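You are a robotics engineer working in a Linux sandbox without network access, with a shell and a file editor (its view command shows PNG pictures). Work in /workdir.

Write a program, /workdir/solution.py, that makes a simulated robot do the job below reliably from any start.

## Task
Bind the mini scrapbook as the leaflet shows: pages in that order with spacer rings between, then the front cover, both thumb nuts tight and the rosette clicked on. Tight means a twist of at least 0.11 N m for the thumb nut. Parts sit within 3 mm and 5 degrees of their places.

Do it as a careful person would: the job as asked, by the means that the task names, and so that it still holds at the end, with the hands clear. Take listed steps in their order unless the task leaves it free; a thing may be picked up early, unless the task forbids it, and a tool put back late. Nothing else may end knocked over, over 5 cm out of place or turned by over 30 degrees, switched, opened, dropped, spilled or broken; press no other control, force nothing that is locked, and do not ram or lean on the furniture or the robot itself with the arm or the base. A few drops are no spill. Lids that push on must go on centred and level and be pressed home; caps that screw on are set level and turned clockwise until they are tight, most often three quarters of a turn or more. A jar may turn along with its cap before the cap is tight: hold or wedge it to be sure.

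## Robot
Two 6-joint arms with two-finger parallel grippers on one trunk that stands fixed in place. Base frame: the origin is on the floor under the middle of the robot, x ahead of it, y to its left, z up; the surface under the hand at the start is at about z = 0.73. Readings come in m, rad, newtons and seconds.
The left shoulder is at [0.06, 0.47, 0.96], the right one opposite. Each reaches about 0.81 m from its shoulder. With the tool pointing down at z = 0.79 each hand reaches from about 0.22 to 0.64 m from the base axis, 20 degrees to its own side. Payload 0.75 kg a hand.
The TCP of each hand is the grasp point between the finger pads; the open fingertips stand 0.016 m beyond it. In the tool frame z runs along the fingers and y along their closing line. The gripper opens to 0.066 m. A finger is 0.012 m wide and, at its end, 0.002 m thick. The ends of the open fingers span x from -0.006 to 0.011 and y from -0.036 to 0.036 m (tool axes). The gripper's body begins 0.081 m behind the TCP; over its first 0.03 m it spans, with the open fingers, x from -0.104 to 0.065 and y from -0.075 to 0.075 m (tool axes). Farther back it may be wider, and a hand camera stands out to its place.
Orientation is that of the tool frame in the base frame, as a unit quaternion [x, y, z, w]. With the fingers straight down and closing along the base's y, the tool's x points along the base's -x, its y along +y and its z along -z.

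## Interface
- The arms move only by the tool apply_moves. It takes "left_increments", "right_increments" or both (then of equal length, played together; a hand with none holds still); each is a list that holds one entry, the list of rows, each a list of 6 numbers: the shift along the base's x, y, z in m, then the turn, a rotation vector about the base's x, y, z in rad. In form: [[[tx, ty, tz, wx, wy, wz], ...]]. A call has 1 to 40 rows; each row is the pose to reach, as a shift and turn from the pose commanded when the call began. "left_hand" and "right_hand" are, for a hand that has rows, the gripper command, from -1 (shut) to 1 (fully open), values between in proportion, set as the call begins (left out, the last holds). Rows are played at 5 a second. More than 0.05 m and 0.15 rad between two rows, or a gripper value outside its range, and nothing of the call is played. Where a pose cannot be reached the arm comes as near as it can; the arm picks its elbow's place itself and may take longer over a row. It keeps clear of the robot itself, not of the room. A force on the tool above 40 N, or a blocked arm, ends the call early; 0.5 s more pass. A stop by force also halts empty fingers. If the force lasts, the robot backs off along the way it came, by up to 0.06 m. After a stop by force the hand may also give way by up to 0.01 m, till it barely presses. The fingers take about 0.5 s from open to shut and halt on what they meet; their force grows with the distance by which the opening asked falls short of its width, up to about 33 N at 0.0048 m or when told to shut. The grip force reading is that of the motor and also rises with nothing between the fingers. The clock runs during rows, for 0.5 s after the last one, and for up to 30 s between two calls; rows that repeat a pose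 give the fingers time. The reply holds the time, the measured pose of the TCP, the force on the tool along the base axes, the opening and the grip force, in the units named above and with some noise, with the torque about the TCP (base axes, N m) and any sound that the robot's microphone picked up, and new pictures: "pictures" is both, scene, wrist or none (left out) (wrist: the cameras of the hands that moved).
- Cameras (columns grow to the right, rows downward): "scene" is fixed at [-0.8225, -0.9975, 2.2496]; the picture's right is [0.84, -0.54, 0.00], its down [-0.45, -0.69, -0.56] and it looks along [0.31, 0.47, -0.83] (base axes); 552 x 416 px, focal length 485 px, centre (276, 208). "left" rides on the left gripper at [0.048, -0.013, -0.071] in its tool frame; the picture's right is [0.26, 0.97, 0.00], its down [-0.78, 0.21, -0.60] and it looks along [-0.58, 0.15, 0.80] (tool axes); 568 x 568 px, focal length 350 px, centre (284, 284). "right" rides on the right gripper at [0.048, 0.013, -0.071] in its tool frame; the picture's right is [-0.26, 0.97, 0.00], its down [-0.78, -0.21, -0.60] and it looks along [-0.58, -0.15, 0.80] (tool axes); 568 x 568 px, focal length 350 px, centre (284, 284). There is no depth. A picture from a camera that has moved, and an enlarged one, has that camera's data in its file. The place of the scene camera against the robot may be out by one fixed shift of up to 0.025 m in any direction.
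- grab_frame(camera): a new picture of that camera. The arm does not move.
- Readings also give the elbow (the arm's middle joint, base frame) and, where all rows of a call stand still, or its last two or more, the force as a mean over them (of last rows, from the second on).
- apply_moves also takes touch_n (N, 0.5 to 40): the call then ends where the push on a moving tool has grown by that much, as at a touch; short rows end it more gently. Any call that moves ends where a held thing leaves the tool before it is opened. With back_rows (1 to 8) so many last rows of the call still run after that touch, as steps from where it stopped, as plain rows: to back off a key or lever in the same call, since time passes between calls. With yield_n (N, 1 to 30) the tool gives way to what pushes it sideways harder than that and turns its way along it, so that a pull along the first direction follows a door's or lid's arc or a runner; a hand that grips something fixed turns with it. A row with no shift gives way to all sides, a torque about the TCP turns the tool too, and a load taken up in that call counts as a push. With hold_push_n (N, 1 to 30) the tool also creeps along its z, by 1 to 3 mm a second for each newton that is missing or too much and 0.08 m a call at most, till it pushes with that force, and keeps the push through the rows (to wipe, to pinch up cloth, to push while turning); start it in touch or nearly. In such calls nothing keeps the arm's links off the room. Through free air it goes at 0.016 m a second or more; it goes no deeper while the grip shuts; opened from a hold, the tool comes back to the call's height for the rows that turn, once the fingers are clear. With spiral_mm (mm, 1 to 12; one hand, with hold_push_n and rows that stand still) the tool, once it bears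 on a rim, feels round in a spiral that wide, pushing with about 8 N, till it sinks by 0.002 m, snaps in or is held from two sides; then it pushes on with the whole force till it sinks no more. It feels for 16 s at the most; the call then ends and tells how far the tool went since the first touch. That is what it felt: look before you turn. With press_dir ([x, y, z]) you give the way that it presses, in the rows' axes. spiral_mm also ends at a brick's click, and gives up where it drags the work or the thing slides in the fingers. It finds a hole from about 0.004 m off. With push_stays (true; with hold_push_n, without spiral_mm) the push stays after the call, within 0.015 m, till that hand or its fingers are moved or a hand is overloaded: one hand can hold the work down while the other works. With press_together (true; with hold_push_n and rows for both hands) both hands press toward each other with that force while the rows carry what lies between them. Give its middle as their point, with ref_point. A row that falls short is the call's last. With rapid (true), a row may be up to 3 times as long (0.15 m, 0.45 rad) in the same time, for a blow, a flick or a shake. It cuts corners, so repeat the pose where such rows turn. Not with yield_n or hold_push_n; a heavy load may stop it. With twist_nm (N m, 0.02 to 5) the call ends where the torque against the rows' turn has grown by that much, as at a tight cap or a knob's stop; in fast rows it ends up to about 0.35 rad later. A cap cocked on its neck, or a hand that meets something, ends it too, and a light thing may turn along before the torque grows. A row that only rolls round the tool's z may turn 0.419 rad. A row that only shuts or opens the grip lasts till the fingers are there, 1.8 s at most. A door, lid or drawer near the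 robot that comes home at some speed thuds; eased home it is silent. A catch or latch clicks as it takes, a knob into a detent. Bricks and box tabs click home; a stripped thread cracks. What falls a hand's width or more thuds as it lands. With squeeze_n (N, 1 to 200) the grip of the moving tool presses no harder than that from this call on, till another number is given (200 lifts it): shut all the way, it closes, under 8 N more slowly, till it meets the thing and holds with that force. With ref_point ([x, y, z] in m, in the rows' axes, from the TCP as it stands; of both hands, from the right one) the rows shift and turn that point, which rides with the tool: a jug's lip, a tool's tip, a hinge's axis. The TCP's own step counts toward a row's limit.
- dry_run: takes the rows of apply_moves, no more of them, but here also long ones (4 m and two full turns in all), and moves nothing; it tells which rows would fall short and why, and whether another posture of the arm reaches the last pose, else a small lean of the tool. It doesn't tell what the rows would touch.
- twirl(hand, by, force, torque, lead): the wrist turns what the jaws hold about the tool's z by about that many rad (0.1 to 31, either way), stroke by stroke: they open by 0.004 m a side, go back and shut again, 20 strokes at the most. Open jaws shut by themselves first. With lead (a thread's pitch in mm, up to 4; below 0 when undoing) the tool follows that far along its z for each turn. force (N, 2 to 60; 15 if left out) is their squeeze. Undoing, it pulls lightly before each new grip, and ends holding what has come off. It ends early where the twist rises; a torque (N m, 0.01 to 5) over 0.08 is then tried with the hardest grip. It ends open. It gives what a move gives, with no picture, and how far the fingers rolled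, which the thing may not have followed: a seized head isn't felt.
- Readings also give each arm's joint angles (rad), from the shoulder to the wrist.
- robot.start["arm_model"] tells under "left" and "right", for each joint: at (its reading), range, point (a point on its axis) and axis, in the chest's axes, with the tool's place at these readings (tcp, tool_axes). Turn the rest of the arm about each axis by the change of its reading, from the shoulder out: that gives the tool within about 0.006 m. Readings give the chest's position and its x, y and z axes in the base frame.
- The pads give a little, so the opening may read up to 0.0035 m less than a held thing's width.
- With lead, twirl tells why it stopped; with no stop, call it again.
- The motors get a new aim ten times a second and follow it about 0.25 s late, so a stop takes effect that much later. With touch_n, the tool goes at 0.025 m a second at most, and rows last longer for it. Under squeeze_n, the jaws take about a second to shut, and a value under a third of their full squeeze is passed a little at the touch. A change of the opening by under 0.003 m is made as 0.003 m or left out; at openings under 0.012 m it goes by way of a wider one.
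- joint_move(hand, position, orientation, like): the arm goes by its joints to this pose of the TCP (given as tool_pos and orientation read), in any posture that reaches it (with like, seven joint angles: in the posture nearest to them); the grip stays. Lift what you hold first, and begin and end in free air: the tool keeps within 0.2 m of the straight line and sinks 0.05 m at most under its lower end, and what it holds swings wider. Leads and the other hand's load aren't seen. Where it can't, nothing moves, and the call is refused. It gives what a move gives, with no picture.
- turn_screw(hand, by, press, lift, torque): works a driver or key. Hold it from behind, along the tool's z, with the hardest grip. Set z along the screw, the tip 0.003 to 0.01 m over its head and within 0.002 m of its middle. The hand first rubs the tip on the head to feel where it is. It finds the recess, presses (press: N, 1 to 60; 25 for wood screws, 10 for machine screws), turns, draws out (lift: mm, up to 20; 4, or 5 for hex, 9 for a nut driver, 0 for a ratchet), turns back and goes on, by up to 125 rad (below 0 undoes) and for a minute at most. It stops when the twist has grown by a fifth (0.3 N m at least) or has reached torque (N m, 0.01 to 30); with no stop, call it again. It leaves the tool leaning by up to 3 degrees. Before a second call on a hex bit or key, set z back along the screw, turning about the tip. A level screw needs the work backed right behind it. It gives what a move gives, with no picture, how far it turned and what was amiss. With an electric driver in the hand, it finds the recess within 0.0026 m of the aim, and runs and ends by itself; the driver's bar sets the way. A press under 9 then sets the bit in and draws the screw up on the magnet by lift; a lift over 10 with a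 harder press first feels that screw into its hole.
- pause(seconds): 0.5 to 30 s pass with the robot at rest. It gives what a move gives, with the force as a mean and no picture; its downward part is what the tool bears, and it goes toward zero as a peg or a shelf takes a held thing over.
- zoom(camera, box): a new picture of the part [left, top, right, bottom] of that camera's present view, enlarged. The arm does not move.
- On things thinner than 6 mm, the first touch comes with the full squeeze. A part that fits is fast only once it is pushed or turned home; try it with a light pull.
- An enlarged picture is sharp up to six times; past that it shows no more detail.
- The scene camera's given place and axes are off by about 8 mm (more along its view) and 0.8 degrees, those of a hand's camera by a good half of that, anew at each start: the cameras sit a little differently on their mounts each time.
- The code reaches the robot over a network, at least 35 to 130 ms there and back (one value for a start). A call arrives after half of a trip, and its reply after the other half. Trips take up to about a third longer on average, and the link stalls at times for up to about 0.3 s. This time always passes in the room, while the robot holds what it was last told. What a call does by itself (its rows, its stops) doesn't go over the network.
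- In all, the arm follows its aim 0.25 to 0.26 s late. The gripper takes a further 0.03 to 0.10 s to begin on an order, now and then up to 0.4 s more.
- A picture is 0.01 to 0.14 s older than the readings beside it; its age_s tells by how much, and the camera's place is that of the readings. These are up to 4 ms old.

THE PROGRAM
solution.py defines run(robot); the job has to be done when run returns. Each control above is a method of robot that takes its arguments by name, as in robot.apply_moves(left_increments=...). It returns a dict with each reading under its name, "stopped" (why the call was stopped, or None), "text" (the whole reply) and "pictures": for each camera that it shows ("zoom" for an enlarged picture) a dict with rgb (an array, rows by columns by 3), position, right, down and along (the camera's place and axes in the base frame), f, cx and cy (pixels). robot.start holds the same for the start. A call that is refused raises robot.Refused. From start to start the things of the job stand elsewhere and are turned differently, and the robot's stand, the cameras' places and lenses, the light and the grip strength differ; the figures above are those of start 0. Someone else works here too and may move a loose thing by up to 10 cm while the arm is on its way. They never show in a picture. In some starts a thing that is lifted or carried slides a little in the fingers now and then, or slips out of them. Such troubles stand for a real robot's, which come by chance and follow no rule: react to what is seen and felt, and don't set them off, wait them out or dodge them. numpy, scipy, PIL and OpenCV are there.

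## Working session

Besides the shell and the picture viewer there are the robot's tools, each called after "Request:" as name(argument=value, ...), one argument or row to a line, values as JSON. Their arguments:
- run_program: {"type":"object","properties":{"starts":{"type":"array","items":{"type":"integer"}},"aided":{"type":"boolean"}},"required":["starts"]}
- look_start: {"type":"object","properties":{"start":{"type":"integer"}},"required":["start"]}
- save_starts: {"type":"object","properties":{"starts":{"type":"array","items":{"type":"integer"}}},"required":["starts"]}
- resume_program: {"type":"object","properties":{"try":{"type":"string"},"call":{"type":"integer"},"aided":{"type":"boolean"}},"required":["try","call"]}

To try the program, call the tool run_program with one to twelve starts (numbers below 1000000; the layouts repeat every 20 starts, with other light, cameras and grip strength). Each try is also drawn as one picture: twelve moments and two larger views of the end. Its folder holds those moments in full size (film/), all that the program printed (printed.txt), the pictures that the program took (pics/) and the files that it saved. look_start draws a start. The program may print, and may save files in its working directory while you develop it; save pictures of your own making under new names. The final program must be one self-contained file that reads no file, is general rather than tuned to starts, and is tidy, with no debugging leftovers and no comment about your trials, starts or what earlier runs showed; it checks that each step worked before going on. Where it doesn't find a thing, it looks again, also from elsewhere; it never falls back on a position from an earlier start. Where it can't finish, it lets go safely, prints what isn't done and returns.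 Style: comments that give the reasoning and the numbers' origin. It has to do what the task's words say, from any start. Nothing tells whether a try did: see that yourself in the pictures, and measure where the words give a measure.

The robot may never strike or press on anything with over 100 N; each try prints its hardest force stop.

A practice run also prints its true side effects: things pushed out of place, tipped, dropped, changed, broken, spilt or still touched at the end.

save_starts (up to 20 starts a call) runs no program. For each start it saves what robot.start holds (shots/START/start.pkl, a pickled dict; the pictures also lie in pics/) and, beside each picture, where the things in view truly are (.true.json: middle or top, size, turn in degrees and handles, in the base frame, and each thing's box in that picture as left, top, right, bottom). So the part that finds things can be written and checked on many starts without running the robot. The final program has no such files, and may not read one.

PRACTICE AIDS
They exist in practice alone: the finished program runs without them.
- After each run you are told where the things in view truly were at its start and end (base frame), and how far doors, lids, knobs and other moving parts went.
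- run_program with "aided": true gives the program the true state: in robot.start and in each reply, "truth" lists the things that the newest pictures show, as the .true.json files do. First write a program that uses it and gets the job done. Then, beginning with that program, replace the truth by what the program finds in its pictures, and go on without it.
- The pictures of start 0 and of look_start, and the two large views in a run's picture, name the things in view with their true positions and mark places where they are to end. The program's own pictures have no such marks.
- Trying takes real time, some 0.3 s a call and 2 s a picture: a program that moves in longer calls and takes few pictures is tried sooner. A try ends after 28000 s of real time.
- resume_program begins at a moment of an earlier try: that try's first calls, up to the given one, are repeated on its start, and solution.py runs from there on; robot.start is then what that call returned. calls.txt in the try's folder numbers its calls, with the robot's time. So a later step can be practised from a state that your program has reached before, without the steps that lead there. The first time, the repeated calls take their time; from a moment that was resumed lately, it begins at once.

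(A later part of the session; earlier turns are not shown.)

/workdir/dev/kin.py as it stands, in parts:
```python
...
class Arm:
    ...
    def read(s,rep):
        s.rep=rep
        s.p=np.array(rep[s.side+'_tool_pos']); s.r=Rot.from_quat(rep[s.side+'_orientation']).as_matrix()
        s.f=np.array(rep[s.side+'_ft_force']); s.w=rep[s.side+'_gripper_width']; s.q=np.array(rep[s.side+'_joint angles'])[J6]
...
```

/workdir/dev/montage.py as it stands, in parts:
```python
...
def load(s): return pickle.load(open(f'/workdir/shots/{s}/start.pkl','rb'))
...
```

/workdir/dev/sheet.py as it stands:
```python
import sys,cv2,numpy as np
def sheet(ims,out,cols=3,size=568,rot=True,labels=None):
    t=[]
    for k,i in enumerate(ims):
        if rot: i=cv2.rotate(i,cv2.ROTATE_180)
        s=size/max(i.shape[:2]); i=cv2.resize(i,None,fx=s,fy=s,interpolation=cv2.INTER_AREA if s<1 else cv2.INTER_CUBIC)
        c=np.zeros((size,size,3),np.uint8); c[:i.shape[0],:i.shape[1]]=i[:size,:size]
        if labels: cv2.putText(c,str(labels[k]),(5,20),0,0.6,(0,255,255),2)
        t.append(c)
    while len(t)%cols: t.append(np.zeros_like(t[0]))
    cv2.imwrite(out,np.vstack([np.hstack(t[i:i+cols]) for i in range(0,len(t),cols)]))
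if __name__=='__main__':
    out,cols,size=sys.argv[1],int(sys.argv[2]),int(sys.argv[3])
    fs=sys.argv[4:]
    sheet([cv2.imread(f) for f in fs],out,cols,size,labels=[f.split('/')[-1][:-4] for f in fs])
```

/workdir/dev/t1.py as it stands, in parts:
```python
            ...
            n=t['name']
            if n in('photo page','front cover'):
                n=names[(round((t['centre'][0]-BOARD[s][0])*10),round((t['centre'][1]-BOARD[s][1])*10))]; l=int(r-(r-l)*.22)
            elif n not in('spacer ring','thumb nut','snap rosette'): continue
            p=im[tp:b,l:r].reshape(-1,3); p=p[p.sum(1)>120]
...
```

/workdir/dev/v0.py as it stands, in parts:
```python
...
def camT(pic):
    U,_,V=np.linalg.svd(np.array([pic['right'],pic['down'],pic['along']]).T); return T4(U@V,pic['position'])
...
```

```bash
mkdir -p /workdir/src; cd /workdir; cat > src/a_geom.py <<'E'
import cv2
import numpy as np
from scipy.ndimage import gaussian_filter1d
from scipy.optimize import minimize
from scipy.spatial.transform import Rotation

# ---------------------------------------------------------------------------
# Rigid motions. Poses are 4 x 4 matrices; a twist is (shift, rotation vector).
# ---------------------------------------------------------------------------
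MM = 0.001
EX, EY, EZ = np.eye(3)


def rot(vector):
    return cv2.Rodrigues(np.asarray(vector, float))[0]


def rotvec(matrix):
    return Rotation.from_matrix(matrix).as_rotvec()


def pose(shift=(0, 0, 0), turn=np.eye(3)):
    result = np.eye(4)
    result[:3, :3], result[:3, 3] = turn, shift
    return result


def inv(frame):
    return pose(-frame[:3, :3].T @ frame[:3, 3], frame[:3, :3].T)


def apply(frame, points):
    return points @ frame[:3, :3].T + frame[:3, 3]


def from_twist(twist):
    return pose(twist[:3], rot(twist[3:]))


def to_twist(frame):
    return np.r_[frame[:3, 3], rotvec(frame[:3, :3])]


def flat_pose(x, y, z=0.0, yaw=0.0):
    return pose((x, y, z), rot(yaw * EZ))


def yaw_of(frame):
    return np.arctan2(frame[1, 0], frame[0, 0])


def tilt_of(frame):
    return np.arccos(np.clip(frame[2, 2], -1, 1))


def raised(frame, height):
    return pose(height * EZ) @ frame


def norm(vector):
    return float(np.linalg.norm(vector))


def leaning(azimuth, lean):
    """Tool axes with a level closing line and the fingers leaning toward the azimuth."""
    return rot(azimuth * EZ) @ rot(-lean * EY) @ np.diag([-1.0, 1.0, -1.0])


E
cat > src/b_vision.py <<'E'
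# ---------------------------------------------------------------------------
# The kit. Everything is told in the mat's frame: origin at the middle of its top,
# y along its length, z up. Sizes were measured in pictures of the kit.
# ---------------------------------------------------------------------------
MAT_HEIGHT = 0.748
MAT_HALF = np.array([0.153, 0.389])
GRID = 0.025
JIG = np.array([0.045, -0.005, 0.0])
SHEET_HALF_WIDTH, SHEET = 0.029, 0.003
HOLES = np.array([[-0.019, 0.056, 0.0], [0.019, 0.056, 0.0]])
POSTS = JIG + HOLES
POST_RADIUS, POST_TOP = 0.0024, 0.060
RING_RADIUS, RING = 0.0075, 0.006
NUT_RADIUS, NUT, NUT_COLLAR = 0.009, 0.011, 0.003
SHEET_STANDS = [(x, y) for y in (-0.2, 0.19) for x in (-0.1, 0.0, 0.1)]
RING_STANDS = [(x, y) for y in (-0.32, 0.32) for x in (-0.1, -0.05, 0.0, 0.05, 0.1)]
SHEET_STAND_HEIGHT, RING_STAND_HEIGHT = 0.007, 0.006

# The leaflet's order, from the back cover up.
PAGE_ORDER = ("pink", "yellow", "green", "blue", "purple")
SHEET_COLOURS = PAGE_ORDER + ("teal",)

# Hues as (log R/G, log B/G) against the grey mat, which cancels light and colour cast.
HUES = {
    "wood": (0.19, -0.29), "yellow": (0.19, -0.80), "blue": (-0.29, 0.28),
    "teal": (-0.39, -0.06), "pink": (0.42, 0.04), "purple": (0.27, 0.37),
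    "green": (-0.28, -0.41), "red": (0.69, -0.01),
}


def hue_filter(colour):
    """RGB weights that give 0 on anything grey, shadows included, and 1 on this colour."""
    rgb = np.exp([HUES[colour][0], 0.0, HUES[colour][1]])
    weights = (rgb - rgb.mean()) / rgb.max()
    return weights / (weights @ weights)


BRIGHTNESS = np.full(3, 0.5)
FILTERS = {colour: hue_filter(colour) for colour in HUES}

# One sample of an edge: its middle, its extent, the way out of the body, the RGB
# weights that fall across it, how far it is trusted, and whether it is a thin dark line.
EDGE = np.dtype([("at", float, 3), ("along", float, 3), ("out", float, 3),
                 ("filter", float, 3), ("trust", float), ("line", bool)])


def edge_samples(at, along, out, weights, trust=1.0, line=False):
    samples = np.zeros(len(at), EDGE)
    for field, value in zip(EDGE.names, (at, along, out, weights, trust, line)):
        samples[field] = value
    return samples


def segment(start, end, out, weights, step=0.005, **more):
    start, end = np.asarray(start, float), np.asarray(end, float)
    count = max(1, round(norm(end - start) / step))
    share = 0.04 + 0.92 * (np.arange(count) + 0.5) / count
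    return edge_samples(start + np.outer(share, end - start), 0.9 * (end - start) / count,
                        out, weights, **more)


def circle(centre, radius, weights, count=24, hole=False):
    angle = (np.arange(count) + 0.5) * 2 * np.pi / count
    out = np.c_[np.cos(angle), np.sin(angle), np.zeros(count)]
    return edge_samples(centre + radius * out, np.cross(EZ, out) * 2.5 * radius / count,
                        -out if hole else out, weights)


def facing(samples, eye):
    return ((eye - samples["at"]) * samples["out"]).sum(1) > 0


def rectangle(low, high, height, weights):
    (x0, y0), (x1, y1) = low[:2], high[:2]
    corners = np.array([[x0, y0, height], [x1, y0, height], [x1, y1, height], [x0, y1, height]])
    return np.concatenate([segment(corners[i], corners[(i + 1) % 4], out, weights)
                           for i, out in enumerate((-EY, EX, EY, -EX))])


def top_rim(samples, eye):
    """A rim that faces the camera only borders the body's own side, so it counts less."""
    samples["trust"][facing(samples, eye)] = 0.3
    return samples


def flanks(foot, radius, height, eye, weights, step):
    """The two outlines of an upright cylinder."""
    toward = (eye - foot) * [1, 1, 0]
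    distance = max(norm(toward), 1.01 * radius)
    toward, share = toward / distance, radius / distance
    outs = [share * toward + side * np.sqrt(1 - share ** 2) * np.cross(EZ, toward)
            for side in (-1, 1)]
    return np.concatenate([segment(foot + radius * out, foot + radius * out + height * EZ,
                                   out, weights, step) for out in outs])


class Thing:
    """A body with its origin at the middle of its underside."""
    boxes = ()

    def __init__(self, name, colour, place=None):
        self.name, self.colour, self.place = name, colour, place
        self.filter = FILTERS[colour]


class Sheet(Thing):
    """A page or a cover: 3 mm board with two holes; a page bears a photo 6 mm high."""

    def __init__(self, colour, place=None):
        cover = colour == "teal"
        super().__init__("front cover" if cover else colour + " page", colour, place)
        self.boxes = [((-SHEET_HALF_WIDTH, -0.0675 if cover else -0.0575, 0),
                       (SHEET_HALF_WIDTH, 0.0675, SHEET))]
        if not cover:
            self.boxes.append(((-0.021, -0.053, SHEET), (0.021, 0.002, SHEET + RING)))

    def edges(self, eye):
        holes = [circle(hole + SHEET * EZ, 0.0032, BRIGHTNESS, 12, hole=True) for hole in HOLES]
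        return np.concatenate([top_rim(rectangle(*self.boxes[0], SHEET, self.filter), eye), *holes])


class Disc(Thing):
    """A ring or a nut: a short upright cylinder with a hole."""

    def __init__(self, name, colour, radius, foot, top, bore, place):
        super().__init__(name, colour, place)
        self.radius, self.foot, self.top, self.bore = radius, foot, top, bore
        half = 0.7 * radius
        self.boxes = [((-half, -half, foot), (half, half, top))]

    def edges(self, eye):
        below = circle(self.foot * EZ, self.radius, self.filter)
        below["trust"] = 0.3
        return np.concatenate([
            top_rim(circle(self.top * EZ, self.radius, self.filter), eye),
            circle(self.top * EZ, self.bore, BRIGHTNESS, 12, hole=True),
            flanks(self.foot * EZ, self.radius, self.top - self.foot, eye, self.filter, 0.002),
            below[facing(below, eye)]])


def ring(place):
    return Disc("spacer ring", "wood", RING_RADIUS, 0.0, RING, 0.003, place)


def nut(place):
    return Disc("thumb nut", "yellow", NUT_RADIUS, NUT_COLLAR, NUT, 0.0027, place)


class Mat(Thing):
    """The mat's grid, the jig's four blocks and the back cover with its posts."""

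    def __init__(self):
        super().__init__("mat", "wood", np.eye(4))
        spans = [((0.030, -0.0106), (0.039, 0.0106)), ((-0.039, -0.0106), (-0.030, 0.0106)),
                 ((-0.0234, 0.0686), (0.0234, 0.0775)), ((-0.0234, -0.0775), (0.0234, -0.0686))]
        self.blocks = [(JIG + (*low, 0), JIG + (*high, 0.009)) for low, high in spans]
        self.back = JIG + (-0.0285, -0.0672, 0), JIG + (0.0285, 0.0672, SHEET)
        posts = [(post - (0.002, 0.002, 0), post + (0.002, 0.002, POST_TOP)) for post in POSTS]
        self.boxes = self.blocks + [self.back] + posts
        faint = dict(step=0.0125, trust=0.7, line=True)
        self.grid = np.concatenate(
            [segment((x, -0.4, 0), (x, 0.4, 0), EX, 0, **faint) for x in GRID * np.arange(-5, 6)]
            + [segment((-0.16, y, 0), (0.16, y, 0), EY, 0, **faint) for y in GRID * np.arange(-15, 16)])

    def edges(self, eye):
        parts = [self.grid, top_rim(rectangle(*self.back, SHEET, FILTERS["teal"]), eye)]
        for low, high in self.blocks:
            top, bottom = (rectangle(low, high, z, self.filter) for z in (high[2], 0.0))
            parts += [top[~facing(top, eye)], bottom[facing(bottom, eye)]]
        parts += [flanks(post + 0.005 * EZ, POST_RADIUS, POST_TOP - 0.007, eye,
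                         FILTERS["yellow"], 0.003) for post in POSTS]
        return np.concatenate(parts)


def visible_edges(things, eye, others=()):
    """The things' edge samples in the mat's frame, less those that any body hides."""
    parts = []
    for thing in things:
        samples = thing.edges(apply(inv(thing.place), eye))
        samples["at"] = apply(thing.place, samples["at"])
        for field in ("along", "out"):
            samples[field] = samples[field] @ thing.place[:3, :3].T
        parts.append(samples)
    samples = np.concatenate(parts)
    # Grid lines are so faint that they need 4 mm of clear mat around them.
    margin = np.where(samples["line"], 0.004, -0.0002)[:, None]
    seen = np.ones(len(samples), bool)
    for thing in (*things, *others):
        local = inv(thing.place)
        start = apply(local, samples["at"])
        ray = apply(local, eye) - start + 1e-9
        for low, high in thing.boxes:
            one, two = (low - margin - start) / ray, (high + margin - start) / ray
            enter, leave = np.minimum(one, two).max(1), np.maximum(one, two).min(1)
            seen &= ~((enter < leave) & (leave > 1e-3) & (enter < 1))
    return samples[seen]


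# ---------------------------------------------------------------------------
# Pictures
# ---------------------------------------------------------------------------
def sample(image, pixels):
    """Bilinear values at pixels of any shape (OpenCV wants a map under 32768 wide)."""
    flat = pixels.reshape(-1, 2).astype(np.float32)
    padded = np.vstack([flat, np.zeros((1000 - len(flat) % 1000, 2), np.float32)])
    values = cv2.remap(image, padded.reshape(-1, 1000, 2), None, cv2.INTER_LINEAR)
    depth = image.shape[2:]
    return values.reshape(-1, *depth)[:len(flat)].reshape(*pixels.shape[:-1], *depth)


def mat_colour(rgb):
    """The commonest bluish grey of a picture that is mostly mat."""
    pixels = rgb[::2, ::2].reshape(-1, 3).astype(float)
    pixels = pixels[pixels.sum(1) > 170]
    hue = np.log((pixels[:, [0, 2]] + 1) / (pixels[:, [1]] + 1))
    counts, reds, blues = np.histogram2d(*hue.T, bins=25, range=[[-0.17, 0.08], [0.02, 0.27]])
    i, j = np.unravel_index(cv2.GaussianBlur(counts, (0, 0), 1).argmax(), counts.shape)
    near = np.abs(hue - [reds[i], blues[j]]).max(1) < 0.03
    return np.median(pixels[near] if near.any() else pixels, 0)


class View:
    """A picture, with its colours told against the mat's."""

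    def __init__(self, picture, grey):
        self.rgb = picture["rgb"]
        self.focal = picture["f"]
        self.centre = np.array([picture["cx"], picture["cy"]]) - 0.5
        self.size = np.array(self.rgb.shape[1::-1])
        self.image = (self.rgb / grey).astype(np.float32)
        # The fingers are the only large black things in view.
        dark = (cv2.GaussianBlur(self.image, (0, 0), 1.5).max(2) < 0.42).astype(np.uint8)
        dark = cv2.morphologyEx(dark, cv2.MORPH_OPEN, np.ones((21, 21)))
        self.fingers = cv2.dilate(dark, np.ones((11, 11))).astype(np.float32)

    def project(self, points):
        """Pixels of points in the camera's frame; those behind it land far outside."""
        return points[..., :2] / np.maximum(points[..., 2:], 1e-4) * self.focal + self.centre

    def inside(self, pixels, border=0):
        return ((pixels > border) & (pixels < self.size - 1 - border)).all(-1)

    def mask(self, colour):
        logs = np.log(cv2.GaussianBlur(self.image, (0, 0), 1) + 0.01)
        hue, wanted = logs[..., [0, 2]] - logs[..., [1]], np.array(HUES[colour])
        strength = hue @ wanted / (wanted @ wanted)
        off = np.linalg.norm(hue - strength[..., None] * wanted, axis=-1)
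        return ((strength > 0.45) & (strength < 1.6) & (off < 0.09)
                & (logs.max(2) > -1.0)).astype(np.float32)

    def plan(self, image, camera, points):
        """The image's values at points of the mat's frame."""
        return sample(image, self.project(apply(inv(camera), points)).clip(-9, 9999))

    def match(self, samples, to_camera, reach):
        """Searches across each edge sample, `reach` pixels either way, for its step.

        Gives the places found, the normals in the picture and the strengths (0: none).
        """
        def pixels(offset):
            return self.project(apply(to_camera, samples["at"] + offset))

        middle = pixels(0)
        along = pixels(samples["along"] / 2) - pixels(-samples["along"] / 2)
        normal = along[:, ::-1] * [1, -1] / (np.linalg.norm(along, axis=1)[:, None] + 1e-9)
        normal *= np.sign(((pixels(samples["out"] * 1e-4) - middle) * normal).sum(1))[:, None]
        across = np.arange(-reach - 4, reach + 4.01, 0.5)
        lengthwise = np.linspace(-0.45, 0.45, 7)
        profile = sample(self.image, middle[:, None, None]
                         + across[:, None, None] * normal[:, None, None]
                         + lengthwise[:, None] * along[:, None, None]).mean(2)
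        # Both responses are scaled to about 1 on a clean edge or line.
        response = -6 * gaussian_filter1d((profile * samples["filter"][:, None]).sum(2), 1.6, order=1)
        light = profile.mean(2).clip(0.05)
        valley = 240 * gaussian_filter1d(light, 2.4, order=2) / light.mean(1, keepdims=True).clip(0.2)
        coloured = np.abs(profile / light[..., None] - 1).max((1, 2)) > 0.1
        valley[coloured | (np.abs(valley).max(1) > 2.5)] = 0
        response = np.where(samples["line"][:, None], valley, response)
        before, here, after = response[:, 7:-9], response[:, 8:-8], response[:, 9:-7]
        score = np.minimum(here, 1) * np.exp(-0.85 * (across[8:-8] / reach) ** 2)
        score[(here <= before) | (here < after) | (here < 0.12)] = 0
        best = np.arange(len(samples)), score.argmax(1)
        bend = np.minimum(before[best] - 2 * here[best] + after[best], -1e-9)
        offset = across[8:-8][best[1]] + (0.25 * (before[best] - after[best]) / bend).clip(-0.5, 0.5)
        return middle + offset[:, None] * normal, normal, np.where(score[best] > 0, here[best], 0)


class Fit:
    """Fits a body's pose in the camera's frame to the edges in a view.

    `edges(eye)` gives the body's edge samples in its own frame. The columns of `spread`
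    are the twists, in that frame, by which the guess may be off (one deviation each).
    `support` is the share of the edges in view that were found where the fit puts them.
    """

    def __init__(self, view, edges, guess, spread, reaches, masked=True):
        self.pose, self.support, self.count = guess, 0.0, 0
        self.information = np.zeros((6, 6))
        amount = np.zeros(spread.shape[1])
        for reach in reaches:
            samples = edges(inv(self.pose)[:3, 3])
            pixels = view.project(apply(self.pose, samples["at"]))
            usable = view.inside(pixels, 6)
            if masked:
                usable &= sample(view.fingers, pixels.clip(-9, 9999)) < 0.01
            if reach > 6:
                usable &= ~samples["line"]
            samples = samples[usable]
            if len(samples) < 6:
                return
            found, normal, strength = view.match(samples, self.pose, reach)
            weight = samples["trust"] * np.minimum(strength / 0.6, 1) / 0.5 ** 2
            for scale in (0.4, 0.3, 0.2, 0.15, 0.15):
                points = apply(self.pose, samples["at"])
                miss = ((view.project(points) - found) * normal).sum(1)
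                slope = np.c_[normal, -(normal * points[:, :2]).sum(1) / points[:, 2]]
                slope = (slope * view.focal / points[:, 2:]) @ self.pose[:3, :3]
                jacobian = np.c_[slope, np.cross(samples["at"], slope)]
                weighted = jacobian.T * weight / (1 + (miss / (scale * reach)) ** 2)
                self.information = weighted @ jacobian
                amount -= np.linalg.solve(
                    spread.T @ self.information @ spread + np.eye(len(amount)),
                    spread.T @ weighted @ miss + amount)
                self.pose = guess @ from_twist(spread @ amount)
            good = (strength > 0) & (np.abs(miss) < 0.35 * reach)
            firm = samples["trust"] * ~samples["line"]
            self.support, self.count = firm @ good / max(firm.sum(), 1), int(good.sum())
            self.samples, self.miss, self.strength = samples, miss, strength


E
cat > dev/t6.py <<'E'
import sys,time,pickle; sys.path.insert(0,'dev')
exec(open('src/a_geom.py').read()+open('src/b_vision.py').read())
np.set_printoptions(precision=2,suppress=True,linewidth=200)
def draw(view,fit,sc=1.0):
    im=cv2.resize(view.rgb,None,fx=sc,fy=sc,interpolation=cv2.INTER_CUBIC)
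    if not hasattr(fit,'samples'): return im[...,::-1]
    uv=view.project(apply(fit.pose,fit.samples['at']))
    for p,m,s in zip(uv,fit.miss,fit.strength):
        c=(255,0,0) if s==0 else (0,255,0) if abs(m)<.7 else (255,255,0)
        cv2.circle(im,tuple(((p+.5)*sc*16-8).astype(int)),14,c,-1,cv2.LINE_AA,4)
    return im[...,::-1]
def kit():
    P=dict(pink=(0,-.2),green=(-.1,-.2),purple=(.1,-.2),yellow=(.1,.19),blue=(-.1,.19),teal=(0,.19))
    return [Mat()]+[Sheet(c,flat_pose(*p,.007)) for c,p in P.items()]+[ring(flat_pose(*p,.006)) for p in RING_STANDS]
if __name__=='__main__':
  from sheet import sheet
  K=kit(); ims=[]
  for s in (0,6):
    D=pickle.load(open(f'dev/true{s}.pkl','rb')); R=pickle.load(open(f'runs/005_start{s}/log.pkl','rb'))
    print(D['log'][0].keys()); grey=mat_colour(R['log'][0]['pic']['rgb'])
    for i in (0,2,4,8,12,14,16):
        T=raised(D['log'][i]['T'],-.748); 
        if abs(T[0,3])>.25 or 1: print(T[:3,3],end=' ')
        T[:2,3]-=R['B'][:2]
        v=View(R['log'][i]['pic'],grey); t=time.time()
        f=Fit(v,lambda e:visible_edges(K,e),inv(T),np.diag([.01]*3+[.03]*3),(5,3,2.5))
        print(i,to_twist(f.pose@T)*1000,f.support,f.count,np.median(np.abs(f.miss[f.strength>0])),time.time()-t,mat_colour(v.rgb))
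        if i in(2,8,14): ims.append(draw(v,f))
  sheet(ims,'dev/a.png',3,568)
E
python3 dev/t6.py
```

```text
dict_keys(['side', 'q', 'qc', 'p', 'r', 'f', 't', 'T', 'Tr', 'H'])
[ 0.33 -0.22  0.27] 0 [ 0.07 -0.38  0.06 -0.99 -0.38 -0.43] 0.9243039443155453 681 0.151535160698249 0.07915067672729492 [127. 129. 138.]
[ 0.37 -0.15  0.23] 2 [ 0.1  -0.13 -0.03 -0.13 -0.38  0.06] 0.8515891032917143 692 0.19006674718862865 0.07401847839355469 [117. 119. 128.]
[ 0.29 -0.21  0.15] 4 [ 0.04 -0.28  0.17 -0.95 -0.62 -0.57] 0.9219750076196285 544 0.1754747447065538 0.06673336029052734 [ 99. 101. 109.]
[ 0.39 -0.38  0.12] 8 [ 0.05 -0.12  0.05 -0.32 -0.34 -0.47] 0.855058823529412 405 0.19411800843075241 0.06384921073913574 [106. 108. 117.]
[ 0.33 -0.12  0.11] 12 [ 0.03 -0.01 -0.06  0.38 -0.07  0.09] 0.8751761626736464 789 0.23361526099218802 0.07901358604431152 [ 93.  94. 101.]
[ 0.42 -0.03  0.17] 14 [-0.28  0.01  0.26  0.59  1.03  0.2 ] 0.8922616502778965 369 0.21329447703234491 0.06145524978637695 [119. 121. 131.]
[ 0.4  -0.01  0.16] 16 [ 0.03 -0.46 -0.02 -1.83  0.2  -1.53] 0.9422818791946309 264 0.27953258316902385 0.05672597885131836 [126. 129. 139.]
dict_keys(['side', 'q', 'qc', 'p', 'r', 'f', 't', 'T', 'Tr', 'H'])
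[ 0.36 -0.25  0.28] 0 [-0.19 -0.17  0.11 -0.39  0.41  0.06] 0.8600470789642629 781 0.1885877965501464 0.0764760971069336 [ 90. 103. 121.]
[ 0.4  -0.19  0.25] 2 [-0.03 -0.58 -0.05 -1.78 -0.09  0.3 ] 0.7444839857651245 578 0.1733723426409842 0.07074356079101562 [ 90. 104. 122.]
[ 0.33 -0.24  0.17] 4 [-0.16 -0.25  0.13 -1.03  0.49 -0.2 ] 0.7838626053143232 531 0.18097591786240125 0.06966805458068848 [ 91. 105. 123.]
[ 0.41 -0.42  0.13] 8 [ 0.11 -0.03  0.02  0.03 -0.38 -1.31] 0.7032828282828287 353 0.168598146562476 0.06635165214538574 [ 93. 108. 125.]
[ 0.35 -0.18  0.13] 12 [-0.    0.02 -0.12  0.5   0.12  0.23] 0.7545454545454547 586 0.253361774220625 0.0749669075012207 [ 83.  96. 111.]
[ 0.44 -0.08  0.19] 14 [ 0.23 -0.17  0.04 -0.52 -0.6  -1.37] 0.7718579234972677 312 0.23602381943796732 0.06256866455078125 [ 92. 106. 124.]
[ 0.43 -0.04  0.17] 16 [-0.26 -0.06  0.01  0.07  1.18 -0.24] 0.8141135972461273 340 0.29904539717334905 0.06167435646057129 [ 97. 112. 131.]
```

```bash
cd /workdir; cat > src/c_find.py <<'E'
def plan_points(low, high, height, step):
    """A level grid of points; rows run along x and columns along y."""
    xs, ys = (np.arange(a, b, step) for a, b in zip(low, high))
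    return np.stack(np.meshgrid(xs, ys, [height], indexing="ij"), -1)[:, :, 0]


def blob_response(mask, size, border, step):
    """1 where the mask fills a box of that size and none of the border round it."""
    inner, outer = (2 * np.round(np.array(box)[::-1] / step / 2).astype(int) + 1
                    for box in (size, np.add(size, 2 * border)))
    within, around = (cv2.boxFilter(mask, -1, tuple(box), normalize=False) for box in (inner, outer))
    return within / inner.prod() - (around - within) / (outer.prod() - inner.prod())


def find_mat(view, camera):
    """The mat's pose in the frame that `camera` is given in, good to about 5 mm.

    Slides the pattern of the stands and the jig over a plan view of the picture.
    """
    step = 0.003
    points = plan_points((0.0, -0.8), (0.9, 0.8), MAT_HEIGHT + 0.008, step)
    sheets = {colour: blob_response(view.plan(view.mask(colour), camera, points),
                                    (0.058, 0.128), 0.018, step) for colour in SHEET_COLOURS}
    any_sheet = np.max(list(sheets.values()), 0)
    rings = blob_response(view.plan(view.mask("wood"), camera, points), (0.018, 0.018), 0.009, step)
    pattern = ([(any_sheet, stand) for stand in SHEET_STANDS] + [(sheets["teal"], JIG[:2])]
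               + [(0.3 * rings, stand) for stand in RING_STANDS])
    best = -np.inf, None
    for yaw in np.radians(np.arange(-20, 21, 2)):
        score = 0
        for response, (x, y) in pattern:
            rows, columns, _ = rot(yaw * EZ) @ (x, y, 0) / step
            score += cv2.warpAffine(response, np.array([[1, 0, -columns], [0, 1, -rows]]),
                                    response.shape[::-1])
        if score.max() > best[0]:
            x, y, _ = points.reshape(-1, 3)[score.argmax()]
            best = score.max(), flat_pose(x, y, MAT_HEIGHT, yaw)
    return best[1]


def sheets_on_stands(view, camera):
    """The sheets that this view shows lying on stands, known by their colours."""
    masks = {colour: view.mask(colour) for colour in SHEET_COLOURS}
    sheets = []
    for x, y in SHEET_STANDS:
        points = plan_points((x - 0.025, y - 0.05), (x + 0.025, y + 0.06), 0.01, 0.002)
        shares = {colour: view.plan(mask, camera, points).mean() for colour, mask in masks.items()}
        colour = max(shares, key=shares.get)
        if shares[colour] > 0.2:
            sheets.append(Sheet(colour, flat_pose(x, y, SHEET_STAND_HEIGHT)))
    return sheets


E
cat > dev/t7.py <<'E'
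from t6 import *
exec(open('src/c_find.py').read())
from v0 import camT
from sheet import sheet
ims=[]
for s in (0,10,6):
    D=pickle.load(open(f'dev/true{s}.pkl','rb')); R=pickle.load(open(f'runs/005_start{s}/log.pkl','rb'))
    for i in (0,1,2,10,59,60,61,69):
        T=raised(D['log'][i]['T'],-.748); T[:2,3]-=R['B'][:2]; pic=R['log'][i]['pic']
        v=View(pic,mat_colour(pic['rgb'])); t=time.time(); C=camT(pic); M=find_mat(v,C); cam=inv(M)@C; sh=sheets_on_stands(v,cam)
        K=[Mat()]+sh+[ring(flat_pose(*p,.006)) for p in RING_STANDS]
        f=Fit(v,lambda e:visible_edges(K,e),inv(cam),np.diag([.01]*3+[.05]*3),(20,14,10,7,5,3,2.5))
        print(s,i,M[:2,3]-R['B'][:2],round(yaw_of(M),2),[k.colour for k in sh],to_twist(f.pose@T)*1000,round(f.support,2),f.count,round(time.time()-t,2))
        if i in(0,59): ims.append(draw(v,f))
sheet(ims,'dev/a.png',3,500)
E
python3 dev/t7.py
```

```text
0 0 [ 0.005 -0.003] -0.03 ['green', 'pink', 'purple'] [ 0.0702 -0.3796  0.058  -0.9944 -0.3797 -0.4316] 0.92 681 0.71
0 1 [-0.004 -0.006] 0.0 ['pink', 'purple'] [-0.0523 -0.2099  0.0661 -0.4903  0.0176 -0.2096] 0.94 587 0.68
0 2 [-0.001  0.   ] -0.03 ['pink', 'purple', 'yellow'] [ 0.0658 -0.0471 -0.0267  0.1166 -0.3086  0.283 ] 0.84 669 0.7
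0 10 [0.092 0.003] 0.0 ['pink', 'purple'] [-22.6959  57.0571  78.7469  -0.4649  -0.3457  -1.3993] 0.85 409 0.65
0 59 [-0.001  0.003] 0.0 ['blue', 'teal', 'yellow'] [-0.1569 -0.1232  0.1035  0.0504  0.2337  0.3988] 0.94 701 0.68
0 60 [0.002 0.003] 0.0 ['teal', 'yellow'] [-0.0433  0.1268  0.079   0.7006 -0.058  -0.1118] 0.88 577 0.68
0 61 [0.002 0.006] 0.0 ['purple', 'teal', 'yellow'] [ 0.0689 -0.0393  0.0351  0.1905 -0.2764 -0.7619] 0.85 631 0.7
0 69 [0.11  0.006] 0.03 ['teal', 'yellow'] [29.9725 58.1696 75.3703 -0.5268  0.3593  1.9942] 0.73 442 0.7
10 0 [-0.031 -0.007] 0.14 ['pink', 'purple'] [ 0.3562 -0.4904  0.0681 -1.3118 -1.163  -0.6707] 0.85 662 0.65
10 1 [-0.034 -0.01 ] 0.14 ['pink', 'purple'] [ 0.1491 -0.2487  0.0881 -0.5857 -0.6958 -0.5487] 0.9 507 0.62
10 2 [-0.019 -0.007] 0.14 ['pink'] [ 0.0608 -0.3072 -0.1168 -0.8966 -0.3733 -0.0029] 0.88 458 0.59
10 10 [0.044 0.005] 0.17 ['pink'] [ 2.7405 55.4682 82.7909 -1.795   0.7134 -0.8065] 0.64 335 0.62
10 59 [-0.007 -0.001] 0.0 ['blue', 'teal', 'yellow'] [-0.2141 -0.1285  0.1047  0.04    0.3618  0.4714] 0.95 724 0.65
10 60 [ 0.098 -0.001] 0.0 ['teal', 'yellow'] [46.9927 70.4019 52.4478 -0.3042  1.6952  1.7981] 0.52 479 0.66
10 61 [-0.004  0.005] 0.0 ['purple', 'teal', 'yellow'] [ 0.1405 -0.0299  0.0405  0.1584 -0.4465 -0.9152] 0.84 593 0.66
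10 69 [0.11  0.002] 0.03 ['teal', 'yellow'] [39.9361 55.6723 72.6983  0.18    0.3215  1.6935] 0.67 461 0.62
6 0 [-0.015 -0.001] 0.1 ['green', 'pink', 'purple'] [-0.2021 -0.1677  0.1104 -0.3785  0.4381  0.0627] 0.86 781 0.61
6 1 [-0.015 -0.001] 0.1 ['pink', 'purple'] [ 0.0851 -0.1898  0.0779 -0.336  -0.4454 -0.4694] 0.89 614 0.59
6 2 [-0.006  0.005] 0.1 ['pink'] [-0.1693 -0.5385 -0.0337 -1.6031  0.3776  0.5666] 0.7 505 0.6
6 10 [0.072 0.005] 0.14 ['pink'] [ 5.2956 57.79   81.1254 -1.3785  0.4688 -0.8467] 0.67 394 0.62
6 59 [ 0.021 -0.001] 0.03 ['blue', 'teal', 'yellow'] [-0.1886 -0.387   0.1134 -0.9808  0.3088  0.277 ] 0.92 671 0.63
6 60 [ 0.018 -0.004] 0.03 ['teal', 'yellow'] [-0.0566  0.2574  0.036   1.0435  0.0105 -0.4436] 0.83 575 0.64
6 61 [ 0.015 -0.01 ] 0.03 ['purple', 'teal', 'yellow'] [-0.0073 -0.0702 -0.0959 -0.0391 -0.001  -0.4107] 0.77 575 0.67
6 69 [ 0.009 -0.004] 0.0 ['teal', 'yellow'] [-0.1514 -0.2933  0.058  -0.6833  0.4462  1.411 ] 0.9 411 0.64
```

```bash
cd /workdir; cat > src/d_arm.py <<'E'
# ---------------------------------------------------------------------------
# The arms
# ---------------------------------------------------------------------------
JOINTS = [0, 1, 3, 4, 5, 6]     # the third of the seven readings is a dummy
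SHOULDER = 1
WRIST_TO_TCP = 0.2
REACH = 0.585                   # shoulder to wrist; the straight arm has 0.606
OPENING = 0.066

# Where the hand cameras are meant to sit, in the tool's frame.
MOUNTS = {"left": pose((0.04803, -0.01275, -0.07095), rot(np.radians([-31.11, -23.95, 72.48]))),
          "right": pose((0.04803, 0.01275, -0.07095), rot(np.radians([-25.67, -33.34, 100.86])))}

# The outline of the right hand's open fingers as its camera sees it (the left is its
# mirror image): start and end in mm, and the way out of the finger.
FINGER_OUTLINE = [
    ((-1.1, 32.9, 13.0), (-9.8, 35.2, -14.1), -EX), ((-0.9, -32.0, 12.9), (-9.05, -33.6, -14.5), -EX),
    ((0.6, 32.85, 14.55), (6.6, 32.95, 14.7), EZ), ((0.6, -32.0, 14.2), (6.6, -32.05, 14.3), EZ),
    ((10.0, 33.3, 13.0), (15.8, 43.1, -13.0), EX), ((9.6, -33.4, 13.0), (15.7, -42.2, -13.6), EX),
]

# How far the truth may lie from the readings (one deviation): the six joints' zeros, the
# give of four joints per N m of weight, the base's shift and tilt, the camera's mount.
ERROR_SPREAD = np.r_[0.1, [0.03] * 4, 0.06, [0.004] * 4, 0.03, 0.03, 0.004, 0.01, 0.01,
                     [0.005] * 3, [0.008] * 3]
ZEROS, GIVE, BASE_SHIFT, BASE_TILT, MOUNT = (slice(a, b) for a, b in
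                                             ((0, 6), (6, 10), (10, 13), (13, 15), (15, 21)))
# What a single look leaves unexplained: the readings' noise and the kit's own tolerances.
LOOK_NOISE = np.diag([0.2 * MM] * 3 + [0.0012] * 3)


def adjoint(frame):
    """Carries a twist out of the given frame into its parent."""
    turn = frame[:3, :3]
    return np.block([[turn, np.cross(frame[:3, 3], turn.T).T], [np.zeros((3, 3)), turn]])


class Kinematics:
    """One arm's chain of joints in the robot's base frame."""

    def __init__(self, start, side):
        model = start["arm_model"][side]
        chest = np.array([0.0, 0.0, round(start["chest position"][2], 2)])
        self.zero, self.limits = (np.array(model[key])[JOINTS] for key in ("at", "range"))
        self.points = np.array(model["point"])[JOINTS] + chest
        axes = np.array(model["axis"])[JOINTS]
        self.axes = axes / np.linalg.norm(axes, axis=1)[:, None]
        self.tool = pose(model["tcp"] + chest,
                         Rotation.from_matrix(np.transpose(model["tool_axes"])).as_matrix())

    def chain(self, angles):
        """The tool's pose, and each joint's axis and a point on it."""
        frame, axes, points = np.eye(4), [], []
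        for axis, point, angle in zip(self.axes, self.points, angles - self.zero):
            axes.append(frame[:3, :3] @ axis)
            points.append(apply(frame, point))
            turn = rot(axis * angle)
            frame = frame @ pose(point - turn @ point, turn)
        return frame @ self.tool, np.array(axes), np.array(points)

    def forward(self, angles):
        return self.chain(angles)[0]

    def inverse(self, goal, angles):
        angles = np.array(angles, float)
        for _ in range(60):
            tool, axes, points = self.chain(angles)
            miss = np.r_[goal[:3, 3] - tool[:3, 3], rotvec(goal[:3, :3] @ tool[:3, :3].T)]
            if np.abs(miss).max() < 1e-6:
                break
            jacobian = np.c_[np.cross(axes, tool[:3, 3] - points), axes].T
            step = np.linalg.solve(jacobian.T @ jacobian + 1e-6 * np.eye(6), jacobian.T @ miss)
            angles += step * min(1, 0.3 / np.abs(step).max())
            angles[2] = max(angles[2], 0.2)     # stay with the elbow up
        return angles

    def loads(self, angles):
        """Torques of the links' weight (about 0.9 kg each) on the four middle joints."""
        tool, axes, points = self.chain(angles)
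        weights = [(1, (points[1] + points[2]) / 2), (2, (points[2] + points[4]) / 2),
                   (4, (2 * points[4] + tool[:3, 3]) / 3)]
        return np.array([sum(np.cross(at - points[joint], -9 * EZ) @ axes[joint]
                             for link, at in weights if link >= joint) for joint in (1, 2, 3, 4)])


class Calibration:
    """Learns, from looks at the mat and the fingers, where the tool truly is."""

    def __init__(self, kinematics, side, base):
        self.kinematics, self.nominal_mount, self.nominal_base = kinematics, MOUNTS[side], base
        self.errors = np.zeros(len(ERROR_SPREAD))
        self.covariance = np.diag(ERROR_SPREAD ** 2)
        self.looks = []

    @property
    def mount(self):
        return self.nominal_mount @ from_twist(self.errors[MOUNT])

    @property
    def base(self):
        shoulder = pose(self.kinematics.points[SHOULDER])
        offset = from_twist(np.r_[self.errors[BASE_SHIFT], self.errors[BASE_TILT], 0])
        return self.nominal_base @ shoulder @ offset @ inv(shoulder)

    def offsets(self, loads):
        return self.errors[ZEROS] + np.r_[0, self.errors[GIVE] * loads, 0]

    def tool(self, angles):
        return self.base @ self.kinematics.forward(angles + self.offsets(self.kinematics.loads(angles)))

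    def angles(self, goal, near):
        """The joint readings at which the tool is truly at the goal."""
        true = self.kinematics.inverse(inv(self.base) @ goal, near + self.errors[ZEROS])
        return true - self.offsets(self.kinematics.loads(true - self.errors[ZEROS]))

    def camera(self, angles, loads):
        """The camera's pose, and its twist (own frame) for each of the errors."""
        tool, axes, points = self.kinematics.chain(angles + self.offsets(loads))
        camera = tool @ self.mount
        axes = np.vstack([axes, EX, EY])
        points = np.vstack([points, points[[SHOULDER, SHOULDER]]])
        turns = adjoint(inv(camera)) @ np.c_[np.cross(points, axes), axes].T
        shifts = adjoint(inv(camera))[:, :3]
        return self.base @ camera, np.c_[turns[:, :6], turns[:, 1:5] * loads, shifts,
                                         turns[:, 6:], np.eye(6)]

    def spread(self, angles):
        """The camera's pose and the twists (own frame) by which it may be off."""
        camera, jacobian = self.camera(angles, self.kinematics.loads(angles))
        return camera, np.linalg.cholesky(jacobian @ self.covariance @ jacobian.T + LOOK_NOISE ** 2)

    def learn(self, angles, fit):
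        """Adds a fit of the mat, or with no angles one of the fingers, and solves anew."""
        seen = inv(fit.pose)
        # Neighbouring edge samples share their faults, so they count a quarter each.
        information = adjoint(seen).T @ fit.information @ adjoint(seen) / 4
        covariance = np.linalg.inv(information + np.eye(6)) + LOOK_NOISE ** 2
        loads = None if angles is None else self.kinematics.loads(angles)
        self.looks.append((angles, loads, seen, np.linalg.inv(np.linalg.cholesky(covariance))))
        for _ in range(3):
            normal, pull = np.diag(ERROR_SPREAD ** -2.0), self.errors / ERROR_SPREAD ** 2
            for look in self.looks:
                miss, jacobian = self.residual(*look)
                # One look that disagrees with the others loses its say.
                weight = 1 if look is self.looks[-1] and len(self.looks) < 8 else 1 / (1 + miss @ miss / 40)
                normal, pull = normal + weight * jacobian.T @ jacobian, pull + weight * jacobian.T @ miss
            self.covariance = np.linalg.inv(normal)
            self.errors = self.errors - self.covariance @ pull

    def residual(self, angles, loads, seen, whiten):
        if angles is None:
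            camera, jacobian = self.mount, np.eye(len(self.errors))[MOUNT]
        else:
            camera, jacobian = self.camera(angles, loads)
        return whiten @ to_twist(inv(seen) @ camera), whiten @ jacobian


class Arm:
    def __init__(self, robot, side):
        self.robot, self.side = robot, side
        self.sign = 1 if side == "left" else -1
        self.kinematics = Kinematics(robot.start, side)
        self.calibration = Calibration(self.kinematics, side, pose(-MAT_HEIGHT * EZ))
        self.read(robot.start)
        self.goal = self.angles.copy()      # the readings that were last asked for
        self.command = self.angles.copy()   # what was sent to get them
        self.lag = np.array([0, 0.015, -0.01, 0, 0, 0.0])
        self.rising = False
        self.grey = None

    def read(self, reply):
        self.reply = reply
        tool = pose(reply[self.side + "_tool_pos"],
                    Rotation.from_quat(reply[self.side + "_orientation"]).as_matrix())
        # The tool's pose is read more finely than the joints, so the angles come from it.
        self.angles = self.kinematics.inverse(tool, np.array(reply[self.side + "_joint angles"])[JOINTS])
        self.width = reply[self.side + "_gripper_width"]
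        self.force = np.array(reply[self.side + "_ft_force"])

    @property
    def tool(self):
        return self.calibration.tool(self.angles)

    @property
    def aim(self):
        return self.calibration.tool(self.goal)

    @property
    def camera(self):
        return self.tool @ self.calibration.mount

    def reaches(self, tool, reach=REACH):
        shoulder = apply(self.calibration.base, self.kinematics.points[SHOULDER])
        return norm(apply(tool, -WRIST_TO_TCP * EZ) - shoulder) <= reach

    def bearing(self, point):
        x, y, _ = point - apply(self.calibration.base, self.kinematics.points[SHOULDER])
        return np.arctan2(y, x)

    def send(self, commands, width=None, **options):
        """Plays joint commands as rows, split where the interface's limits ask for it."""
        if width is not None:
            options[self.side + "_hand"] = float(np.clip(2 * width / OPENING - 1, -1, 1))
        steps = [self.command]
        for command in commands:
            change = to_twist(inv(self.kinematics.forward(steps[-1])) @ self.kinematics.forward(command))
            count = 1 + int(max(norm(change[:3]) / 0.046, norm(change[3:]) / 0.14))
            steps += list(np.linspace(steps[-1], command, count + 1)[1:])
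        for first in range(1, len(steps), 40):
            chunk = steps[first:first + 40]
            origin = self.kinematics.forward(self.command)
            rows = [[*(tool[:3, 3] - origin[:3, 3]), *rotvec(tool[:3, :3] @ origin[:3, :3].T)]
                    for tool in map(self.kinematics.forward, chunk)]
            options[self.side + "_increments"] = [np.array(rows).tolist()]
            self.read(self.robot.apply_moves(**options))
            self.command = chunk[-1]
            if self.reply["stopped"] or "out of reach" in self.reply["text"]:
                self.goal, self.command, self.rising = self.angles, self.angles + self.lag, False
                return False
        return True

    def follow(self, tools, **options):
        """Moves through true poses of the tool, allowing for the joints' lag."""
        commands = []
        for tool in tools:
            goal = self.calibration.angles(tool, self.goal)
            if abs(goal[SHOULDER] - self.goal[SHOULDER]) > 0.002:
                self.rising = goal[SHOULDER] < self.goal[SHOULDER]
            self.goal = goal
            commands.append(goal + self.lag)
            if self.rising:
                commands[-1][SHOULDER] -= 0.0042 * self.kinematics.loads(goal)[0]
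        return self.send(commands, **options)

    def path(self, *stops, step=0.03):
        """Poses from the last aim through the stops. The wrist goes in straight lines,
        which keeps it within reach, and the fingertips' height changes evenly."""
        tools, start = [], self.aim
        for stop in stops:
            turn = rotvec(stop[:3, :3] @ start[:3, :3].T)
            wrists = [apply(end, -WRIST_TO_TCP * EZ) for end in (start, stop)]
            count = 1 + int(max(norm(stop[:3, 3] - start[:3, 3]) / step, norm(turn) / 0.11))
            for share in np.arange(1, count + 1) / count:
                axes = rot(share * turn) @ start[:3, :3]
                at = wrists[0] + share * (wrists[1] - wrists[0]) + WRIST_TO_TCP * axes[:, 2]
                at[2] = start[2, 3] + share * (stop[2, 3] - start[2, 3])
                tools.append(pose(at, axes))
            start = stop
        return tools

    def move(self, *stops, step=0.03, rest=1, **options):
        return self.follow(self.path(*stops, step=step) + [stops[-1]] * rest, **options)

    def correct(self, gain=1.0):
        self.lag = self.lag + gain * (self.goal - self.angles)

    def picture(self, box=None):
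        if box is None:
            picture = self.robot.grab_frame(camera=self.side)["pictures"][self.side]
        else:
            picture = self.robot.zoom(camera=self.side, box=box)["pictures"]["zoom"]
        if self.grey is None:
            self.grey = mat_colour(picture["rgb"])
        return View(picture, self.grey)

    def fit_fingers(self, view):
        mirror = np.array([1, -self.sign, 1]) * MM
        samples = np.concatenate([segment(start * mirror, end * mirror, out, -2 * BRIGHTNESS, 0.001)
                                  for start, end, out in FINGER_OUTLINE])
        mount = self.calibration.mount
        spread = adjoint(mount) * ERROR_SPREAD[MOUNT]
        # The mount may be 10 mm off, 40 pixels, so the fingers' mask leads the way.
        rough = Fit(view.silhouette(), lambda eye: samples, inv(mount), spread, (60, 30, 15), False)
        return Fit(view, lambda eye: samples, rough.pose, spread, (8, 4, 3), False)

    def fit_mat(self, view, things, others=()):
        camera, spread = self.calibration.spread(self.angles)
        # Three deviations of the view's middle, in pixels, set how far the search goes.
        distance = camera[2, 3] / max(-camera[2, 2], 0.5)
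        doubt = 3 * view.focal * norm(spread[:2] / distance + spread[[4, 3]] * [[1], [-1]])
        reaches = [reach for reach in (20, 14, 10, 7, 5) if reach < 1.5 * doubt] + [4, 3]
        return Fit(view, lambda eye: visible_edges(things, eye, others), inv(camera),
                   adjoint(camera) @ spread * 2, reaches)


E
python3 - <<'E'
import re
s=open('/workdir/src/b_vision.py').read()
s=s.replace("""        dark = cv2.morphologyEx(dark, cv2.MORPH_OPEN, np.ones((21, 21)))
        self.fingers = cv2.dilate(dark, np.ones((11, 11))).astype(np.float32)
""","""        self.dark = cv2.morphologyEx(dark, cv2.MORPH_OPEN, np.ones((21, 21))).astype(np.float32)
        self.fingers = cv2.dilate(self.dark, np.ones((11, 11)))

    def silhouette(self):
        \"\"\"The same view with only the fingers in it, black on white.\"\"\"
        plain = copy.copy(self)
        plain.image = np.dstack([1 - self.dark] * 3)
        return plain
""")
open('/workdir/src/b_vision.py','w').write(s)
s=open('/workdir/src/a_geom.py').read()
open('/workdir/src/a_geom.py','w').write("import copy\n\n"+s)
E
cat > dev/t8.py <<'E'
from t6 import *
exec(open('src/c_find.py').read()+open('src/d_arm.py').read())
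from sheet import sheet
class R0: pass
ims=[]
for s in (0,10,6):
  D=pickle.load(open(f'dev/true{s}.pkl','rb')); R=pickle.load(open(f'runs/005_start{s}/log.pkl','rb')); r=R0(); r.start=R['start']
  for side,idx in (('right',[0,2,4,7,9,13,15,16,17,1,3,5,6,8,11,12,14]),('left',[59,61,63,66,68,72,74,75,76,60,62,64,65,67,70,71,73])):
    a=Arm(r,side); K=kit(); out=[]
    for n,i in enumerate(idx):
        e=R['log'][i]; a.angles=a.kinematics.inverse(pose(e['p'],e['r']),e['q']); t=time.time()
        if n==0: a.grey=mat_colour(e['pic']['rgb'])
        v=View(e['pic'],a.grey)
        if n==0: a.calibration.nominal_base=inv(find_mat(v,raised(a.camera,MAT_HEIGHT)))
        if n<3:
            f=a.fit_fingers(v); a.calibration.learn(None,f); out.append('F%.2f'%f.support)
        pred=a.camera; f=a.fit_mat(v,K); a.calibration.learn(a.angles,f); M=a.calibration.mount
        d=(apply(inv(f.pose)@inv(M),np.zeros(3))-apply(pred@inv(M),np.zeros(3)))*1000
        out.append('%.2f:%.2f'%(f.support,norm(d)))
    print(s,side,*out,'t',round(time.time()-t,2)); print('    ',np.round(a.calibration.errors*1000,1)); print('    chi2',np.round([norm(a.calibration.residual(*l)[0])**2 for l in a.calibration.looks]))
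E
python3 dev/t8.py
```

```text
0 right F0.98 0.93:3.19 F0.99 0.89:4.51 F0.99 0.93:0.61 0.91:0.43 0.98:1.15 0.87:0.63 0.94:0.97 0.96:0.40 0.91:0.20 0.96:0.14 0.89:0.15 0.92:0.20 0.90:0.17 0.87:0.41 0.93:0.24 0.88:0.15 0.93:0.27 t 0.08
     [-39.2   1.9   1.6  15.1 -12.6 -46.2   0.1  -0.4  -2.1  -2.5 -12.6   6.7  -0.4  -0.   -2.6  -2.3   0.4   9.7  -0.1  -6.8  -1. ]
    chi2 [3. 1. 3. 1. 3. 2. 1. 3. 3. 5. 1. 1. 0. 1. 3. 0. 2. 2. 2. 1.]
0 left F1.00 0.95:2.13 F0.80 0.89:0.42 F0.99 0.96:1.48 0.93:0.59 0.99:0.89 0.87:0.52 0.85:0.23 0.87:0.48 0.70:0.30 0.93:0.27 0.90:0.18 0.92:0.41 0.97:0.15 0.98:0.35 0.91:0.42 0.87:0.38 0.87:0.24 t 0.08
     [  4.2  -8.3  -7.5 -14.    3.    3.    0.2  -0.3   0.1  -1.4  -2.8   2.3  -1.3   1.1  10.2   2.3   0.2  -1.6   3.1  -8.6  -2. ]
    chi2 [ 1.  1. 84.  1.  1.  3.  0.  2.  2.  2.  2.  2.  1.  1.  5.  0.  1.  2.  2.  2.]
10 right F1.00 0.88:11.51 F1.00 0.88:12.10 F0.98 0.90:1.58 0.91:0.86 0.96:0.55 0.78:0.20 0.89:0.89 0.82:0.19 0.72:0.59 0.92:0.36 0.94:0.16 0.85:0.26 0.88:0.25 0.89:0.18 0.88:0.24 0.81:0.08 0.87:0.48 t 0.08
     [134.6   2.4  -1.7  21.  -35.9 101.8  -0.1   0.   -0.2  -1.5  21.1 -58.1  -0.3   1.   -1.2   0.    1.2   4.1  -2.4  -4.3  -0.5]
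    chi2 [1. 0. 1. 6. 1. 1. 2. 3. 2. 2. 4. 3. 2. 1. 1. 1. 0. 1. 1. 2.]
10 left F0.88 0.96:10.85 F1.00 0.88:0.79 F0.99 0.95:0.44 0.90:0.47 0.99:0.25 0.84:0.10 0.86:0.49 0.92:0.27 0.72:0.34 0.90:0.23 0.87:0.19 0.90:0.12 0.98:0.71 0.97:0.49 0.85:0.36 0.87:0.47 0.87:0.08 t 0.09
     [  8.8  -5.5   4.7 -26.2   0.1  -0.7   0.    0.3  -0.4   0.1  -5.   -2.4   0.3   0.6   3.7  -2.6   0.6  -7.3  -9.9  -1.9  -2.5]
    chi2 [1026.    1.    1.    1.    1.    1.    0.    1.    2.    2.    1.    2.    1.    2.    0.    4.    3.    2.    2.    0.]
6 right F0.69 0.88:12.27 F0.45 0.76:13.72 F0.41 0.81:3.23 0.90:1.98 0.97:3.78 0.67:1.71 0.88:5.18 0.87:2.97 0.87:2.12 0.88:0.19 0.87:0.36 0.84:0.54 0.87:0.20 0.72:0.69 0.80:0.32 0.75:0.08 0.79:0.37 t 0.08
     [101.    8.6  -2.6  11.2 -11.6  75.4  -0.4   0.6   1.3   5.2  27.2 -44.1   3.4   2.   -1.9   0.9  -4.   -9.5   3.5  -5.8  21.4]
    chi2 [ 987.    1. 1752.    8.  447.    0.    2.    1.    0.    4.    1.    2.    1.    1.    5.    2.    3.    2.    1.    4.]
6 left F0.71 0.94:15.90 F0.85 0.71:5.04 F0.98 0.93:0.59 0.91:0.79 0.97:0.71 0.63:0.55 0.84:0.47 0.66:0.13 0.53:0.31 0.86:0.44 0.77:0.08 0.83:0.50 0.87:0.15 0.96:0.20 0.58:0.18 0.63:0.23 0.59:0.49 t 0.09
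     [-43.5  -0.2  -1.9  30.5  32.2 -34.3   0.    0.2   1.7  -0.6   8.4 -13.6   0.4  -1.7   1.2   1.3  -1.2  -2.2   7.5   2.   -2.3]
    chi2 [1112.    1. 1107.    3.    4.    2.    2.    2.    1.    1.    1.    4.    3.    1.    5.    1.    3.    1.    1.    2.]
```

```bash
cd /workdir; cat > dev/t9.py <<'E'
from t6 import *
exec(open('src/c_find.py').read()+open('src/d_arm.py').read())
from sheet import sheet
class R0: pass
ims=[]
for s in (10,6):
  R=pickle.load(open(f'runs/005_start{s}/log.pkl','rb')); r=R0(); r.start=R['start']
  for side,idx in (('right',[0,2,4,7,9,13]),('left',[59,61,63,66,68,72])):
    a=Arm(r,side); pics=[R['log'][i]['pic'] for i in idx]; g=mat_colour(pics[0]['rgb'])
    v=View(pics[0],g); f=a.fit_fingers(v); im=draw(v,f).copy(); im[v.dark>0,2]+=60; ims.append(im)
    v=View({**pics[0],'rgb':np.mean([p['rgb'] for p in pics],0).astype(np.uint8)},g); f=a.fit_fingers(v); im=draw(v,f).copy(); im[v.dark>0,2]+=60; ims.append(im); print(f.support,g,to_twist(inv(a.calibration.mount)@inv(f.pose))*1000)
sheet(ims,'dev/a.png',4,420)
E
python3 dev/t9.py
```

```text
1.0 [120. 123. 129.] [ 0.14  0.89  4.04 -5.78 -4.68  0.03]
1.0 [141. 151. 167.] [-2.55  0.9  -7.33 -7.41 -1.96 -2.49]
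0.6929133858267716 [ 90. 103. 121.] [  4.48  -7.89   0.31  -3.85 -49.66  45.72]
0.6929133858267716 [72. 78. 89.] [ -2.09  -6.68   8.72  -1.77  51.83 -37.69]
```

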